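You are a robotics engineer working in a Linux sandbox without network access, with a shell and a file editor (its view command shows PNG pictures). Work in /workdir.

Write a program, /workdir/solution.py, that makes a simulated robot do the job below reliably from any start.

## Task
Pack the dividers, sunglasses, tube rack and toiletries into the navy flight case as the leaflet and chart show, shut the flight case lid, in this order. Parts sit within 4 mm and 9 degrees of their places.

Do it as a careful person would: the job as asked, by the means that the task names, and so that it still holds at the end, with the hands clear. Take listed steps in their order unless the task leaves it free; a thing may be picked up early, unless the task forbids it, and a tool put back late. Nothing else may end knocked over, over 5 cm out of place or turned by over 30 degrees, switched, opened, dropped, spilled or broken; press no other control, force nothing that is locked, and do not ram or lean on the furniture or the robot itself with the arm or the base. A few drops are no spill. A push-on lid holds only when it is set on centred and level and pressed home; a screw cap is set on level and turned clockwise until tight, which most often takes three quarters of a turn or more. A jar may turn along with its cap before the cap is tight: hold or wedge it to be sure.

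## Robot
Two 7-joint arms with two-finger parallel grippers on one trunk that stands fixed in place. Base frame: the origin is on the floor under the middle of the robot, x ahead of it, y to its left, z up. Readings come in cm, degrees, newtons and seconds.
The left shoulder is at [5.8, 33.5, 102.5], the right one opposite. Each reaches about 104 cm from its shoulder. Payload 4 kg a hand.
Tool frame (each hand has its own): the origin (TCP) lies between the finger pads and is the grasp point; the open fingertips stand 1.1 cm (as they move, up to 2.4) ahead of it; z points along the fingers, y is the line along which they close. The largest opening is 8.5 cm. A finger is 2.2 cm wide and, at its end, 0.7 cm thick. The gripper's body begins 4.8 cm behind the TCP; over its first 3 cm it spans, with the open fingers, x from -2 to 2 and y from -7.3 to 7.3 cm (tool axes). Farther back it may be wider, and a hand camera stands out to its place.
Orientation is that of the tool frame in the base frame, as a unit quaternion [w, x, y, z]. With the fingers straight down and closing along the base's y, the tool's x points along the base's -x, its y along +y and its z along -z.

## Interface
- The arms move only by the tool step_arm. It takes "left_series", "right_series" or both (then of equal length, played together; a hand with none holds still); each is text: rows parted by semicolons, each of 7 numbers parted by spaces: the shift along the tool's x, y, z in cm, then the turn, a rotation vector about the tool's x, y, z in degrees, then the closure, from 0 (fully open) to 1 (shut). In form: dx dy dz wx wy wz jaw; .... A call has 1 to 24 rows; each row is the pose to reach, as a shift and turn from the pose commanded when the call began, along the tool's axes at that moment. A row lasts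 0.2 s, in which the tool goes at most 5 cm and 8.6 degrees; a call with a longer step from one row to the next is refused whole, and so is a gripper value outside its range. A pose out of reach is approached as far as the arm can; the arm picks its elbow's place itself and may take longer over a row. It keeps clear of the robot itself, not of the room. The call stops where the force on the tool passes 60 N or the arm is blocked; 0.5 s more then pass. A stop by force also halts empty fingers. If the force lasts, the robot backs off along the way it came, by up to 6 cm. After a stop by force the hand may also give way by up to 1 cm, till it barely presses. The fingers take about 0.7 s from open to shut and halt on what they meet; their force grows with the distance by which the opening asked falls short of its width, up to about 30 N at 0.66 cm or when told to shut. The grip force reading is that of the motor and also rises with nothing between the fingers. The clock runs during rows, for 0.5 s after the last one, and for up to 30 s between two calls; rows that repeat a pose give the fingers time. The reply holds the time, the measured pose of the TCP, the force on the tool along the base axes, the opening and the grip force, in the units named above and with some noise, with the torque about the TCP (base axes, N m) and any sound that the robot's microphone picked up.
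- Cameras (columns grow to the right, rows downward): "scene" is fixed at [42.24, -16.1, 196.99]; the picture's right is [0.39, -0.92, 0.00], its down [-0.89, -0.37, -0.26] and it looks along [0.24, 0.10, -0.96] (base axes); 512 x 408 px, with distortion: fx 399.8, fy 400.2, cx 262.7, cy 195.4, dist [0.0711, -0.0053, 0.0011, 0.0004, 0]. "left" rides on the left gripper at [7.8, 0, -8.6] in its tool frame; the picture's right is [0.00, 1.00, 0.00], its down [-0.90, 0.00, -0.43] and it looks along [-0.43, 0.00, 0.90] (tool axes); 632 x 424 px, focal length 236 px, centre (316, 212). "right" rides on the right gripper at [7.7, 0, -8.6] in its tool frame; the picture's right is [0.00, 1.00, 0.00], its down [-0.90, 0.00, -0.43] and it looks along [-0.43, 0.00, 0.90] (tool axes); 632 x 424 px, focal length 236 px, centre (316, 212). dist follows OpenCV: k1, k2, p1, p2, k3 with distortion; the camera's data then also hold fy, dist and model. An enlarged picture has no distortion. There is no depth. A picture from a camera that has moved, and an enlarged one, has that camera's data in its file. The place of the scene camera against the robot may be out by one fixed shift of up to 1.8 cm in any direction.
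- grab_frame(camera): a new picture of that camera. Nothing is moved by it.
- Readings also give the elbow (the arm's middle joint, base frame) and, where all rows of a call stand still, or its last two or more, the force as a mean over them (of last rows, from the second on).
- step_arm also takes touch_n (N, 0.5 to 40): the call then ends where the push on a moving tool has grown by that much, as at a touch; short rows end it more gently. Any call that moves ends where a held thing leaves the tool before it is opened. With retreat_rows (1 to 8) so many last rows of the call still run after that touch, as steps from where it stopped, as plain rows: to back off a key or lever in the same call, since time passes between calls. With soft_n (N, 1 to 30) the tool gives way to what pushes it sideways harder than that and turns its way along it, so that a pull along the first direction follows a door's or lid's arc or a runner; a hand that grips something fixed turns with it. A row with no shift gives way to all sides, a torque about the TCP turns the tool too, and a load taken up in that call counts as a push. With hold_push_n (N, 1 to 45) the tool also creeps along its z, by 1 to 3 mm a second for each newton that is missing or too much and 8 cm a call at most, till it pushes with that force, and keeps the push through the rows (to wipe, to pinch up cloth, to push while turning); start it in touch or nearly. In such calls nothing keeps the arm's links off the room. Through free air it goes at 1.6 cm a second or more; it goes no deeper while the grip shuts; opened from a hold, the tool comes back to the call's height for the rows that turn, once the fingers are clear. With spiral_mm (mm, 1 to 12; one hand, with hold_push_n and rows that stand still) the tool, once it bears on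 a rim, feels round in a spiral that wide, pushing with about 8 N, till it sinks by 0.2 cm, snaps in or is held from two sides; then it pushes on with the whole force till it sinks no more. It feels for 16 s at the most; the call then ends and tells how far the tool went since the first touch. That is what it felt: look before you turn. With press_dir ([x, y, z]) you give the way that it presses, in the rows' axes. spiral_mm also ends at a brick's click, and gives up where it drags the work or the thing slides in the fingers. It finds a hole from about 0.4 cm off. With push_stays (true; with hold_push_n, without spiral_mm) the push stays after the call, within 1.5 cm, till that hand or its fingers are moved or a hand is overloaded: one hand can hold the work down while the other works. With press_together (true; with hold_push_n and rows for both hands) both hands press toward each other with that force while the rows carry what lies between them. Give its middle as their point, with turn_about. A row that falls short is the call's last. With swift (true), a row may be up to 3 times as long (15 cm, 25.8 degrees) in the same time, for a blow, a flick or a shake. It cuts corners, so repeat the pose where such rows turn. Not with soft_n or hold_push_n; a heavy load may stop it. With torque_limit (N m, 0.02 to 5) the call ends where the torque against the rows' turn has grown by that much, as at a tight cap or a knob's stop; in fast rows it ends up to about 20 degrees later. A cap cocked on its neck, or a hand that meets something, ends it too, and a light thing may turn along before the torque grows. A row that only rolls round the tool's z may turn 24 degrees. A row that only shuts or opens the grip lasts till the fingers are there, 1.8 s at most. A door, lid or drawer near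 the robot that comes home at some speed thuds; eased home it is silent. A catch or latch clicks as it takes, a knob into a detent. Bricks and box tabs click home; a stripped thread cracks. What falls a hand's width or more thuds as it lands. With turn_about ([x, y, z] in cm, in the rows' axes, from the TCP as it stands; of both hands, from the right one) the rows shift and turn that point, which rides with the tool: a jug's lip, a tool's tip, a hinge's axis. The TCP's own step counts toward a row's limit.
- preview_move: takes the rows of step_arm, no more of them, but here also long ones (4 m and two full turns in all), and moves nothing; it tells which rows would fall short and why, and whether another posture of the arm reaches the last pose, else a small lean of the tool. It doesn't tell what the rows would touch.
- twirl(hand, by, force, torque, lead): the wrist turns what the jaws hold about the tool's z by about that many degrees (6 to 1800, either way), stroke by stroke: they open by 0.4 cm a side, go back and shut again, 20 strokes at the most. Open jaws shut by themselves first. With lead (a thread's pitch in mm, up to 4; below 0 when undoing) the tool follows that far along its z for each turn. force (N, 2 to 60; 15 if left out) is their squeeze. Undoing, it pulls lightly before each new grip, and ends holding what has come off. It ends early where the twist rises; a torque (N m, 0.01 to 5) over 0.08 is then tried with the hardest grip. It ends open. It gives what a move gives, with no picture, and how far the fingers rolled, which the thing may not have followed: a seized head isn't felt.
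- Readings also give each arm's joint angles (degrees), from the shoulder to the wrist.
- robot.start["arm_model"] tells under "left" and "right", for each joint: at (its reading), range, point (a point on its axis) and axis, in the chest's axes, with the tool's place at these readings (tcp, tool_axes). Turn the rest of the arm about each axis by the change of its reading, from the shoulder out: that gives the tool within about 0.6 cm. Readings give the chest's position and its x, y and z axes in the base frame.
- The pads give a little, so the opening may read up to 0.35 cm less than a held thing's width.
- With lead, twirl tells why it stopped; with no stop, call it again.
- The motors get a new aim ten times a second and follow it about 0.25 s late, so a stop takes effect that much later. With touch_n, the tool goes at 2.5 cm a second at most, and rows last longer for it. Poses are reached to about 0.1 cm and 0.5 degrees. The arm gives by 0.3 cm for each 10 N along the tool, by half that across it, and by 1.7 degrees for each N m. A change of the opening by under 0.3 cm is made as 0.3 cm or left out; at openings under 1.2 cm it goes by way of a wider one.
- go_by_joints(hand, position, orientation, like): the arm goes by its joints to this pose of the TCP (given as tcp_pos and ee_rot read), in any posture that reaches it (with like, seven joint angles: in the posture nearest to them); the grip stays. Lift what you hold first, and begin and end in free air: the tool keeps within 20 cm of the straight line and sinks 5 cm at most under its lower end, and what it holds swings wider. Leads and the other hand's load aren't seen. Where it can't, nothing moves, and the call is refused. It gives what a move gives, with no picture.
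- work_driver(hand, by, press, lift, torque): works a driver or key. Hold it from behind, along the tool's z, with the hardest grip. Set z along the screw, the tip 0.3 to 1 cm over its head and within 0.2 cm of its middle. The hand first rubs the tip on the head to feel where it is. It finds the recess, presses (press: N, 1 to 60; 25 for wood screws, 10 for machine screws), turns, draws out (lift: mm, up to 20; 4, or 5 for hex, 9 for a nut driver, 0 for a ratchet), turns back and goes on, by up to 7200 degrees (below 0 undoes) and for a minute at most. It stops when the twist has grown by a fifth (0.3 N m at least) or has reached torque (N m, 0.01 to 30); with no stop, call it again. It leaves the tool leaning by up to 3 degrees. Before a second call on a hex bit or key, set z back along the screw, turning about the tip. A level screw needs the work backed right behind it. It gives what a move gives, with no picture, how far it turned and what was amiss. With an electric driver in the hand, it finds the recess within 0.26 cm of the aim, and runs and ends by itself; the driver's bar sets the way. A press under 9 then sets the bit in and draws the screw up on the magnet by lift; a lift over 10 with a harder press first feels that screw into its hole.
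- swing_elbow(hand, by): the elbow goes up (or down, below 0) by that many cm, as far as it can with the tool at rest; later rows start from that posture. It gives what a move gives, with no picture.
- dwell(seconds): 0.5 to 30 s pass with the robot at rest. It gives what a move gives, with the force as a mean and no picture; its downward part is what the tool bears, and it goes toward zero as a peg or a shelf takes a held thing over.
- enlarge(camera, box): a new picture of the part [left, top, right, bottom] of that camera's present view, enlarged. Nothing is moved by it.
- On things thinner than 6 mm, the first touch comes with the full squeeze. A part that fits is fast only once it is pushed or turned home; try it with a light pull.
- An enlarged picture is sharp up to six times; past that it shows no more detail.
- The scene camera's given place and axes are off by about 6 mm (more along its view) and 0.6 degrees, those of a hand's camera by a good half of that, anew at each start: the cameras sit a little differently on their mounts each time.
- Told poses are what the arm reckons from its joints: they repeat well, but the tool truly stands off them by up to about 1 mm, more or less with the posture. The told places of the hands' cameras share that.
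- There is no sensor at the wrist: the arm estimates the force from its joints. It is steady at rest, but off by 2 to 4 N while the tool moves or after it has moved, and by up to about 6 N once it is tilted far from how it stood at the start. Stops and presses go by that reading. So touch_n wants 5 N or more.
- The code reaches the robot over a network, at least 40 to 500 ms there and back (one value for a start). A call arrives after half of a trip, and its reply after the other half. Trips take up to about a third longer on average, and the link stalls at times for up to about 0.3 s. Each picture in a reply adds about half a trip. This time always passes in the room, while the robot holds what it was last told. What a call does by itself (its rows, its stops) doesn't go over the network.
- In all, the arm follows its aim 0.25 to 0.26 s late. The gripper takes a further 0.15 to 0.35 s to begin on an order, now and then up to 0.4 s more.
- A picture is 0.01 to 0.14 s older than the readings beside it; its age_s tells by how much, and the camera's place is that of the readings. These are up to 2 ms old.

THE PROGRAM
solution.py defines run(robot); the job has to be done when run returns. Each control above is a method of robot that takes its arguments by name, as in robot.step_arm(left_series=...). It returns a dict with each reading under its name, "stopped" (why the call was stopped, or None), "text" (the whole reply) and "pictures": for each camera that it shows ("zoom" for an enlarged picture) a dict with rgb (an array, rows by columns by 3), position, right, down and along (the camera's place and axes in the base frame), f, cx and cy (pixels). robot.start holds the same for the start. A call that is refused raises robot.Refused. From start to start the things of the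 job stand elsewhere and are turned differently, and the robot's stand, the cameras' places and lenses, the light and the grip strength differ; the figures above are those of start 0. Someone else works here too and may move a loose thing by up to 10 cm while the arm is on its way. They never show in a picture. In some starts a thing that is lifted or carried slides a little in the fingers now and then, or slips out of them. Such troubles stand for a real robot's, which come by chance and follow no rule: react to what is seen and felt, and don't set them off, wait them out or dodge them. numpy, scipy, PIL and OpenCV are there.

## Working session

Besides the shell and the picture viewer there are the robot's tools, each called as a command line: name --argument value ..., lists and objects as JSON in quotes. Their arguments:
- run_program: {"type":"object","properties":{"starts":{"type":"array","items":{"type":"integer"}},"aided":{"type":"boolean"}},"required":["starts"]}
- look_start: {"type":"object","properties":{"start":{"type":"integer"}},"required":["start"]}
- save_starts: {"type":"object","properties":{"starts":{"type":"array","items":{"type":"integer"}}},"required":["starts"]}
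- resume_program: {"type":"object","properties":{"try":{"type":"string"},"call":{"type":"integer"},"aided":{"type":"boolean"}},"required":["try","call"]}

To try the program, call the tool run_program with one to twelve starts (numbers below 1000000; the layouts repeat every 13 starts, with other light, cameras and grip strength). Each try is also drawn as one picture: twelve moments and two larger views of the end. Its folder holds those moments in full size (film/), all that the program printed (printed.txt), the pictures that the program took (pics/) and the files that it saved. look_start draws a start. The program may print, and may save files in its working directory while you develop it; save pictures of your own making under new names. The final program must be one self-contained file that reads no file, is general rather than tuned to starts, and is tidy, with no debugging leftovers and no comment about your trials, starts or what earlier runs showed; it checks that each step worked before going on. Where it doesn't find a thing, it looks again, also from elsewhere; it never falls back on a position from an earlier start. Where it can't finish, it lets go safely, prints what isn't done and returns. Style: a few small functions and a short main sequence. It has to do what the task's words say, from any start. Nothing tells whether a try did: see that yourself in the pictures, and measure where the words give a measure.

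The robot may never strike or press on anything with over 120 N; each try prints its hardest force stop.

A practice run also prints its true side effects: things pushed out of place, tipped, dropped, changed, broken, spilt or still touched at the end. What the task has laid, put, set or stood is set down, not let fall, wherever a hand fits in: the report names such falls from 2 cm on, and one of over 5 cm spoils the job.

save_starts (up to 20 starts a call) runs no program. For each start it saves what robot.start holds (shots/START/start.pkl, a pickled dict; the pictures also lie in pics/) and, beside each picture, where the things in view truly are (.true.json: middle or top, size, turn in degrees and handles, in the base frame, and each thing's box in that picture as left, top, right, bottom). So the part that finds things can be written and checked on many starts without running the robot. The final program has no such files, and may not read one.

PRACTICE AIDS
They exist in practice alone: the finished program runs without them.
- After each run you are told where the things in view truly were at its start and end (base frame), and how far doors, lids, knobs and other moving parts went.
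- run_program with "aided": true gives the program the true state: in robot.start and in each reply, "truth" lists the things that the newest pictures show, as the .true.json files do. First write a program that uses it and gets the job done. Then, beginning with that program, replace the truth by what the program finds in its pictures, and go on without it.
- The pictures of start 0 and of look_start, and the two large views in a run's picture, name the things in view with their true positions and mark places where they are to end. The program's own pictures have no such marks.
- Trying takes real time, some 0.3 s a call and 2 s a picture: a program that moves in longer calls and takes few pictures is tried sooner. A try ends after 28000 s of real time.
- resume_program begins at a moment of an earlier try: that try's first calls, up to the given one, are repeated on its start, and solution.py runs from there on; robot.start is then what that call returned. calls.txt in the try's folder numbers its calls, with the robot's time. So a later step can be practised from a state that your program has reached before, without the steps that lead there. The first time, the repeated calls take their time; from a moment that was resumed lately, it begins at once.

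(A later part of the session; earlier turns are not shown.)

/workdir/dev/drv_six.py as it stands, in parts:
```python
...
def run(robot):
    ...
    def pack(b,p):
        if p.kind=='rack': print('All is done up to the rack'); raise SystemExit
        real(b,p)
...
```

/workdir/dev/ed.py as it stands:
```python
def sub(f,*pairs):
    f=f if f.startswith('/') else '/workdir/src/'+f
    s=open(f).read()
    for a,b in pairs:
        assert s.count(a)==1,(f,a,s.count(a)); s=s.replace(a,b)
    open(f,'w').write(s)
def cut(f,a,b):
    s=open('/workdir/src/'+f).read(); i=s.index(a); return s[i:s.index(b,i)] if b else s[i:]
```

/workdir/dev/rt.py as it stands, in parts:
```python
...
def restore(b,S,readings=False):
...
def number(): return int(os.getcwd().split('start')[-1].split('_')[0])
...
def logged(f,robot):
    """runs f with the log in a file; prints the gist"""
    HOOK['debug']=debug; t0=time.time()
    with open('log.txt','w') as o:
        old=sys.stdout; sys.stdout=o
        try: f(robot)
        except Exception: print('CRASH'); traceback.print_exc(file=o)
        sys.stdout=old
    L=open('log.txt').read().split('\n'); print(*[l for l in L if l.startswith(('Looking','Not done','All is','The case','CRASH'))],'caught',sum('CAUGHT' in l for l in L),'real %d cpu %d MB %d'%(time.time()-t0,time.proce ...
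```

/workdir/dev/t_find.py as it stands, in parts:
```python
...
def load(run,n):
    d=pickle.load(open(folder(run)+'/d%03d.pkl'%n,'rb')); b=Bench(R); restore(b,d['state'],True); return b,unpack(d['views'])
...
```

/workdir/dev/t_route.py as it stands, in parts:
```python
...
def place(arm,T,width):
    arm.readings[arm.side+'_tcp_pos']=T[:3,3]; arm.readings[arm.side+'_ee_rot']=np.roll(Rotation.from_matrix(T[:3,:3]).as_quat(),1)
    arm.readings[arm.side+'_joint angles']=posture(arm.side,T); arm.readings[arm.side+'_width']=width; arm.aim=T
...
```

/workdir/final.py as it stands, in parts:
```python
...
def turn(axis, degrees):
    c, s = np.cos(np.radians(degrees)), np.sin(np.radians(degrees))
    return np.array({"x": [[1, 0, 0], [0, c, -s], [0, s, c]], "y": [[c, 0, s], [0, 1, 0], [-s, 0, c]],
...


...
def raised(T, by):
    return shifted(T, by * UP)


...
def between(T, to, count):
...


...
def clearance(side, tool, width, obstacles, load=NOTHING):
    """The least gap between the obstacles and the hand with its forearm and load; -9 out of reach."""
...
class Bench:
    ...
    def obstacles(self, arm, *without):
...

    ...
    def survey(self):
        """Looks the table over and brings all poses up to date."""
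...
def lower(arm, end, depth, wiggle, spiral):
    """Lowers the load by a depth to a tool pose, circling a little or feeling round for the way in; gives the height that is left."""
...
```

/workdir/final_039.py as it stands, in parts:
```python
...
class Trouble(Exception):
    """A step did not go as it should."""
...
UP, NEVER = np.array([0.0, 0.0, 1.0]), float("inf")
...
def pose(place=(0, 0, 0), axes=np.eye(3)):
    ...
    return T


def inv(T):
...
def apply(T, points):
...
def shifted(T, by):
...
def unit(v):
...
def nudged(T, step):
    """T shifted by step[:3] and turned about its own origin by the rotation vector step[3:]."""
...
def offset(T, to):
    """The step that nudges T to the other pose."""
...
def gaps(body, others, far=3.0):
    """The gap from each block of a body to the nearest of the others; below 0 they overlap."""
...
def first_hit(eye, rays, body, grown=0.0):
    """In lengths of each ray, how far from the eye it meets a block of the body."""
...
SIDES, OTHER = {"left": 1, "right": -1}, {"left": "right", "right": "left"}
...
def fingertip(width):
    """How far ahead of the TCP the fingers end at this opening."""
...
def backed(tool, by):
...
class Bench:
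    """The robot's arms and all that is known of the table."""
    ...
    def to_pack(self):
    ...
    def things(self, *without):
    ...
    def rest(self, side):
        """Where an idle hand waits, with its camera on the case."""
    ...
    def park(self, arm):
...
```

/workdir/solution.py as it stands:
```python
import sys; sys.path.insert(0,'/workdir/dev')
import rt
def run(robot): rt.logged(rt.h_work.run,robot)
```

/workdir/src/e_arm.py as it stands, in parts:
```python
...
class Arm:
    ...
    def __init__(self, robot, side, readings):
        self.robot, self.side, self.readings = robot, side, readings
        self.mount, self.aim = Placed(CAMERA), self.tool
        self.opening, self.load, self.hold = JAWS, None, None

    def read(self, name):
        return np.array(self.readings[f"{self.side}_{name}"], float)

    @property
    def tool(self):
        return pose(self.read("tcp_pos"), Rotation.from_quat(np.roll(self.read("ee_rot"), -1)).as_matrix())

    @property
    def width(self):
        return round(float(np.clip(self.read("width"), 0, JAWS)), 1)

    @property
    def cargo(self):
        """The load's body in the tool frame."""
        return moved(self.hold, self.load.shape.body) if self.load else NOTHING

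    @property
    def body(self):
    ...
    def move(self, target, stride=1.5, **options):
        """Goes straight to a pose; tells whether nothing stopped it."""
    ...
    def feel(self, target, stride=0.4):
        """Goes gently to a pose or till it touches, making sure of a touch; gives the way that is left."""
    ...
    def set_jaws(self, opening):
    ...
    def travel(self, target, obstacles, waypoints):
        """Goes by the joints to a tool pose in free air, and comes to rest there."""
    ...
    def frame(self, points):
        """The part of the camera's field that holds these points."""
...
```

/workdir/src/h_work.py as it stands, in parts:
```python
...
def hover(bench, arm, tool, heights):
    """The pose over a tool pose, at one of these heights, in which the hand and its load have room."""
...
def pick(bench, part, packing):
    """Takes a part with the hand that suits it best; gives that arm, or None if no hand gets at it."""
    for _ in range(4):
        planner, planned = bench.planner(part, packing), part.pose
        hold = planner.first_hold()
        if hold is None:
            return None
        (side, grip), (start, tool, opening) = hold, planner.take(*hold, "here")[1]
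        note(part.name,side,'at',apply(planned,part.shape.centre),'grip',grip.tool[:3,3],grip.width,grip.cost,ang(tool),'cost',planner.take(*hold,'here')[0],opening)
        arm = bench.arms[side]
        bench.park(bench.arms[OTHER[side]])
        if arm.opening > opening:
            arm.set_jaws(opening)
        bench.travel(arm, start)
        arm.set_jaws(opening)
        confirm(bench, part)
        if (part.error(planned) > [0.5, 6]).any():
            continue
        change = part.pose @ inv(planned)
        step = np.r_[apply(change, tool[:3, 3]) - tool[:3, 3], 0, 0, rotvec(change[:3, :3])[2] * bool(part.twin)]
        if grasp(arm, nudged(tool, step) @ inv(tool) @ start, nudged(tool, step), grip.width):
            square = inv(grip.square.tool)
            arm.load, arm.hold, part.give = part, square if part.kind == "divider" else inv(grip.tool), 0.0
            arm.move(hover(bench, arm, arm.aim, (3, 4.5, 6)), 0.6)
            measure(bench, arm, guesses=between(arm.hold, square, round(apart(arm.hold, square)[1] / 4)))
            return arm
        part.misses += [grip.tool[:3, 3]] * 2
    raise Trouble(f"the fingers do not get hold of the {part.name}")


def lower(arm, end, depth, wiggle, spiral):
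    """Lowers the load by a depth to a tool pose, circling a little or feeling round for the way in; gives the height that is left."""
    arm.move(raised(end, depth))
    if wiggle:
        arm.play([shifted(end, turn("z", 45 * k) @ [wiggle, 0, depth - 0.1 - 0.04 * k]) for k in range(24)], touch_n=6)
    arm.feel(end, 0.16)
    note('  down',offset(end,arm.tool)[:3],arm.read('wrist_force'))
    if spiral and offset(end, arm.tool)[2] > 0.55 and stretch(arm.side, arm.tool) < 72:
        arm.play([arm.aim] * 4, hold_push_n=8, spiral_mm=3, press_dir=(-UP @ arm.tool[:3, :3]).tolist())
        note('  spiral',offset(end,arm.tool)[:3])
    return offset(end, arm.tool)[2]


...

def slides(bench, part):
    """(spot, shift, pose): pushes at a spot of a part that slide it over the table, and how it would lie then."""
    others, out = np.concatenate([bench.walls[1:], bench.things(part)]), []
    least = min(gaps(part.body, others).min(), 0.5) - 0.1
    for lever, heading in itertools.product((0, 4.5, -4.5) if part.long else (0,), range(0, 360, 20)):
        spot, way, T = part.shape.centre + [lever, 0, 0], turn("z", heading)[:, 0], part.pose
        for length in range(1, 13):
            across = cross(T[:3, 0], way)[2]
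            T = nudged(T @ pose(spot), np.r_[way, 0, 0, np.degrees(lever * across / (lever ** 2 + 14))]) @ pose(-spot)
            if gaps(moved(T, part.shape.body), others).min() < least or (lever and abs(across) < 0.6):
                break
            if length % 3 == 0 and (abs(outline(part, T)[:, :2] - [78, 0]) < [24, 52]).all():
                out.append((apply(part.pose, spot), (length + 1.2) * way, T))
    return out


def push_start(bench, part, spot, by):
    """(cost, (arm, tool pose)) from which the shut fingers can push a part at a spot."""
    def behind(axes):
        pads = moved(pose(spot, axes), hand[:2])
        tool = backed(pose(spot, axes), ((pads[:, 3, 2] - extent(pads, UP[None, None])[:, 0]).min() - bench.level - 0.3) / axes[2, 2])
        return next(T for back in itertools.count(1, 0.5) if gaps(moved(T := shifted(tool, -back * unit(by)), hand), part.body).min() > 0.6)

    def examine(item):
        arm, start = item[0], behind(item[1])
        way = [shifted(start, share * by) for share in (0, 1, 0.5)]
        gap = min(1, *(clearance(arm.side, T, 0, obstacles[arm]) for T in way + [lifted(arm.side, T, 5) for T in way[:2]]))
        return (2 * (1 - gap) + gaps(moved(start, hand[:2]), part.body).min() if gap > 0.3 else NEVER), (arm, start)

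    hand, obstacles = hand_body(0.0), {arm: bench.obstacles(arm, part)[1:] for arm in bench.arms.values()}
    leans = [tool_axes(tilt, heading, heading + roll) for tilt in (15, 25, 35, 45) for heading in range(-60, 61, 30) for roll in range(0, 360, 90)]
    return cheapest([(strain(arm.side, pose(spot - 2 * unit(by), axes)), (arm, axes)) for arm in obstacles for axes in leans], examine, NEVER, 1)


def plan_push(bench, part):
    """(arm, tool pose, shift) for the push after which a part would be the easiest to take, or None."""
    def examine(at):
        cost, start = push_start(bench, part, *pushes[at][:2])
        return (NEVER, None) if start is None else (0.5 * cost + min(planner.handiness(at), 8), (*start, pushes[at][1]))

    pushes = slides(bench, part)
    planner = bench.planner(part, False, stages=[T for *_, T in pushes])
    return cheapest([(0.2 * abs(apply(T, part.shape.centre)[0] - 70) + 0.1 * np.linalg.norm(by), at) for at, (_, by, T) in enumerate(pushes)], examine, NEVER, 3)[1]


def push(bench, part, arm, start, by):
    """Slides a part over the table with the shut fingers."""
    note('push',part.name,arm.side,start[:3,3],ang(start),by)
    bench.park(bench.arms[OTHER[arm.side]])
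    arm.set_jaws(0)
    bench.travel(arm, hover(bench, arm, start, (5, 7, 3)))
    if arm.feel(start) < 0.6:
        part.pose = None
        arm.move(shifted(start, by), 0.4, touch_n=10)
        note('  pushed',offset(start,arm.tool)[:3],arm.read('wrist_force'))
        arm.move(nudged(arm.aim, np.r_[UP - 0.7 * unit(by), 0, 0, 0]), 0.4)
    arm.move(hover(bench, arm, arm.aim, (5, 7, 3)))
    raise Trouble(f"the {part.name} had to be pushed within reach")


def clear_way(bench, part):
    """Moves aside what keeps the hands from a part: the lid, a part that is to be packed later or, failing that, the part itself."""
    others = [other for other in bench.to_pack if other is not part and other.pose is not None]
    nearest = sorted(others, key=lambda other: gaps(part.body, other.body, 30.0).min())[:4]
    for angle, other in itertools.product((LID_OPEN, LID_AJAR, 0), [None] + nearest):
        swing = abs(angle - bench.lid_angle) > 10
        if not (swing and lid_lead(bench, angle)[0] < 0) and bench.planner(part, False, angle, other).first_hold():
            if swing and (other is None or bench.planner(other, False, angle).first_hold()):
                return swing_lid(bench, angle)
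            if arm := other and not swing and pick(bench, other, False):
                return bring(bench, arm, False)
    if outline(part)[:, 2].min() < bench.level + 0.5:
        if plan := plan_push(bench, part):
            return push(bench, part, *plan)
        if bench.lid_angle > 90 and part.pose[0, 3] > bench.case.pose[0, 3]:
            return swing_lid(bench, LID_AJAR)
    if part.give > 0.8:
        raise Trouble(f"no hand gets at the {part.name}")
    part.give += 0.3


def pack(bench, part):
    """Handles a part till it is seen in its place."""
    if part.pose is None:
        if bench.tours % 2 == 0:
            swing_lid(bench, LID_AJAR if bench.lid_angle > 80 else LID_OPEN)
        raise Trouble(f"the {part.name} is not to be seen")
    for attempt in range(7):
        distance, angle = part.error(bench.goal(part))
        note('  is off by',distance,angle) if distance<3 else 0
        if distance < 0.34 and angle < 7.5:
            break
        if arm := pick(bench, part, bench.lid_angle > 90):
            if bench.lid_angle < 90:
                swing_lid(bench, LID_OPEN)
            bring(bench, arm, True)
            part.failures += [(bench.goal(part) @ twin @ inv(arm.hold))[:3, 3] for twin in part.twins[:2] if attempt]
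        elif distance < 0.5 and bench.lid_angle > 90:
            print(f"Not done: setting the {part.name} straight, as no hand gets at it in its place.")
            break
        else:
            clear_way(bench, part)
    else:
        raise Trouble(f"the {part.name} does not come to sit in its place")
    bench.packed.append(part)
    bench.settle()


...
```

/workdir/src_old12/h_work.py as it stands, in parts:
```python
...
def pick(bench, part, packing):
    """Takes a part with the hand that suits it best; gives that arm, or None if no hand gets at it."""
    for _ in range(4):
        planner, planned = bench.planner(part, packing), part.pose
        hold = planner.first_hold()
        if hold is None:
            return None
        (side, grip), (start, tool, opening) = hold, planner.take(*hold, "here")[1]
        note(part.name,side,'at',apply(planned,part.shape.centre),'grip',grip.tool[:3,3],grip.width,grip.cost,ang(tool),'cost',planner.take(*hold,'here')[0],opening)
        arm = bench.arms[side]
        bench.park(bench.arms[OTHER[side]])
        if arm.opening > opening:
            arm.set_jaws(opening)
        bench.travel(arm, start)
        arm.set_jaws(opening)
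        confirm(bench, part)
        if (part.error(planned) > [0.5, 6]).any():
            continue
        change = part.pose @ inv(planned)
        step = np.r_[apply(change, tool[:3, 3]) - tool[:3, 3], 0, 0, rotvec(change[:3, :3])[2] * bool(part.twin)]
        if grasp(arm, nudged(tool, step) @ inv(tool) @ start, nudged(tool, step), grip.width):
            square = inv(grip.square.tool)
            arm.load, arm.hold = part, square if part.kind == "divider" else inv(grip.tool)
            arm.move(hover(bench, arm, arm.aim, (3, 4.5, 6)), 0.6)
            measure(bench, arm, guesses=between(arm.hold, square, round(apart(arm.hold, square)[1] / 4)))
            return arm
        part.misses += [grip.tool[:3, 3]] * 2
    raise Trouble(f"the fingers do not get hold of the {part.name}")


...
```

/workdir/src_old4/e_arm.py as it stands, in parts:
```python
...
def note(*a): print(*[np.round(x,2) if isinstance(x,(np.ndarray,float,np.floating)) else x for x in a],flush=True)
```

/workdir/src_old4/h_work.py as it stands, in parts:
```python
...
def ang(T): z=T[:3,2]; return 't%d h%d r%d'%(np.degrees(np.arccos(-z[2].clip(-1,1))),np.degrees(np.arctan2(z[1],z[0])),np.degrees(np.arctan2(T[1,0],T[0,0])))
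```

```bash
cd /workdir/dev; export OMP_NUM_THREADS=1 OPENBLAS_NUM_THREADS=1; cp ../final_039.py ../solution.py
python - <<'E'
from ed import *
sub('h_work.py',
('''            arm.load, arm.hold, part.give = part, square if part.kind == "divider" else inv(grip.tool), 0.0
''','''            arm.load, arm.hold = part, square if part.kind == "divider" else inv(grip.tool)
            part.misses, part.give = [], 0.0
'''),
('''    """(spot, shift, pose): pushes at a spot of a part that slide it over the table, and how it would lie then."""''',
 '''    """(spot, shift, pose): pushes at a spot of a part that slide it over what it lies on, and how it would lie then."""'''),
('def slides(bench, part):','def slides(bench, part, lengths):'),
('for length in range(1, 13):','for length in range(1, max(lengths) + 1):'),
('if length % 3 == 0 and','if length in lengths and'),
('''def push_start(bench, part, spot, by):
    """(cost, (arm, tool pose)) from which the shut fingers can push a part at a spot."""
    def behind(axes):
''','''def push_start(bench, part, spot, by, from_above):
    """(cost, (arm, tool pose)) from which the shut fingers can push a part at a spot."""
    def above(axes):
        height = 8 - min(first_hit(spot + 8 * UP, -UP[None], part.body)[0], 8)
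        return backed(pose(spot + height * UP, axes), fingertip(0))

    def behind(axes):
'''),
('arm, start = item[0], behind(item[1])','arm, start = item[0], (above if from_above else behind)(item[1])'),
('''def plan_push(bench, part):''','''def plan_push(bench, part, from_above):'''),
('push_start(bench, part, *pushes[at][:2])','push_start(bench, part, *pushes[at][:2], from_above)'),
('pushes = slides(bench, part)','pushes = slides(bench, part, (1, 2, 4, 8) if from_above else (3, 6, 9, 12))'),
('''def push(bench, part, arm, start, by):
    """Slides a part over the table with the shut fingers."""
    note('push',part.name,arm.side,start[:3,3],ang(start),by)
    bench.park(bench.arms[OTHER[arm.side]])
    arm.set_jaws(0)
    bench.travel(arm, hover(bench, arm, start, (5, 7, 3)))
    if arm.feel(start) < 0.6:
        part.pose = None
        arm.move(shifted(start, by), 0.4, touch_n=10)
        note('  pushed',offset(start,arm.tool)[:3],arm.read('wrist_force'))
        arm.move(nudged(arm.aim, np.r_[UP - 0.7 * unit(by), 0, 0, 0]), 0.4)
    arm.move(hover(bench, arm, arm.aim, (5, 7, 3)))
    raise Trouble(f"the {part.name} had to be pushed within reach")
''','''def push(bench, part, from_above):
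    """Slides a part with the shut fingers, from behind or bearing on its top, if there is a way to do so."""
    plan = plan_push(bench, part, from_above)
    if plan is None:
        return
    arm, start, by = plan
    note('push',part.name,from_above,arm.side,apply(part.pose,part.shape.centre),start[:3,3],ang(start),by)
    bench.park(bench.arms[OTHER[arm.side]])
    arm.set_jaws(0)
    bench.travel(arm, hover(bench, arm, start, (5, 7, 3)))
    if arm.feel(start) < 0.6:
        part.pose = None
        arm.move(shifted(start, by), 0.4, **({"hold_push_n": 5, "press_dir": arm.down} if from_above else {"touch_n": 10}))
        note('  pushed',offset(start,arm.tool)[:3],arm.read('wrist_force'))
        arm.move(shifted(arm.aim, UP - 0.7 * unit(by)), 0.4)
    arm.move(hover(bench, arm, arm.aim, (5, 7, 3)))
    raise Trouble(f"the {part.name} had to be pushed within reach")
'''),
('''        if plan := plan_push(bench, part):
            return push(bench, part, *plan)
''','''        push(bench, part, from_above=False)
'''),
('''    if part.give > 0.8:
        raise Trouble(f"no hand gets at the {part.name}")
    part.give += 0.3
''','''    part.give += 0.3
'''),
('''        if arm := pick(bench, part, bench.lid_angle > 90):
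''','''        if part.give > 0.8 or len(part.misses) > 5:
            part.misses, part.give = [], 0.0
            push(bench, part, from_above=True)
        elif arm := pick(bench, part, bench.lid_angle > 90):
'''),
('press_dir=(-UP @ arm.tool[:3, :3]).tolist())','press_dir=arm.down)'),
)
sub('e_arm.py',
('''    @property
    def width(self):''','''    @property
    def down(self):
        """Straight down, in the tool frame."""
        return (-self.tool[2, :3]).tolist()

    @property
    def width(self):'''))
E
cat > t_x.py <<'E'
from rt import *
from t_route import R,place
import sys
S=[pickle.load(open('cache/re_%s.pkl'%k,'rb')) for k in ('035_127_62','035_135_68','035_128_74')]+[pickle.load(open('/workdir/runs/038_start128/d016.pkl','rb'))['state']]
for s in S:
    b=Bench(R); restore(b,s,True)
    for side in SIDES: place(b.arms[side],b.rest(side),0)
    p=b.to_pack[0]; t0=time.time(); print(p.name,apply(p.pose,p.shape.centre),p.pose[:3,2],gaps(p.body,b.things(p)),len(slides(b,p,(1,2,4,8))))
    plan=plan_push(b,p,True)
    print('  ',plan and (plan[0].side,plan[1][:3,3],ang(plan[1]),plan[2]),'%.0fs'%(time.time()-t0))
E
timeout 560 python t_x.py
```

```text
night cream [75.6  -8.4  77.36] [0.33 0.94 0.12] [-0.31 -0.36 -0.26] 1
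   ('right', array([75.09, -9.29, 81.12]), 't25 h59 r149', array([-1.1 , -1.91,  0.  ])) 1s
foot cream [72.44  1.08 78.56] [0.68 0.44 0.59] [-0.8  -1.23 -0.79] 28
   ('left', array([71.82,  1.08, 82.22]), 't14 h0 r90', array([-1.6 , -2.77,  0.  ])) 15s
hand gel [60.56  2.49 77.07] [ 0.16  0.99 -0.01] [-0.04  0.25] 15
   ('left', array([60.25,  3.03, 80.61]), 't14 h-59 r-59', array([3.2, 0. , 0. ])) 3s
face wash [66.56 -1.15 77.13] [-0.99  0.03 -0.11] [ 0.01 -0.34 -0.28] 18
   ('left', array([66.02, -0.83, 80.72]), 't14 h-29 r60', array([3.2, 0. , 0. ])) 12s
```

```bash
cd /workdir/dev; cat > drv_case.py <<'E'
import sys; sys.path.insert(0,'/workdir/dev')
import rt, numpy as np, h_work
from rt import *
class Done(BaseException): pass
def run(robot):
    n=rt.number(); rng=np.random.default_rng(n); todo=set(rng.choice(range(7,13),3,replace=False).tolist()); last=max(todo); lower=h_work.lower; survey=Bench.survey
    Bench.to_pack=property(lambda b:[p for p in b.parts[6:last+1] if p not in b.packed])
    def dropping(arm,end,depth,wiggle,spiral):
        b=rt.B[-1]; i=b.parts.index(arm.load)
        if i in todo:
            for _ in range(300):
                T=shifted(arm.aim,[*(turn('z',rng.uniform(0,360))[:2,0]*rng.uniform(1.2,3.5)),rng.uniform(2,6)]); c=apply(T@arm.hold,arm.load.shape.centre)
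                if min(clearance(arm.side,X,arm.width+2.5,b.obstacles(arm),arm.cargo) for X in between(raised(arm.aim,2),T,3))>.3 and abs(apply(inv(b.holes.pose),c)[1])<4: break
            else: return lower(arm,end,depth,wiggle,spiral)
            todo.discard(i); arm.move(raised(arm.aim,2)); arm.move(T); print('DROP',arm.load.name,c); arm.set_jaws(arm.width+2.5); p=arm.load; arm.load=p.pose=None; arm.move(hover(b,arm,arm.aim,(4,6))); raise Trouble('DROP '+p.name)
        return lower(arm,end,depth,wiggle,spiral)
    h_work.lower=dropping
    def limited(b):
        if not b.to_pack: print('All is done'); raise Done
        if b.tours>7: print('Not done',[p.name for p in b.to_pack]); raise Done
        survey(b)
    Bench.survey=limited
    def main(robot):
        try: h_work.run(robot)
        except Done: pass
    rt.logged(main,robot)
E
cp drv_case.py ../solution.py
```

```text
(no output)
```

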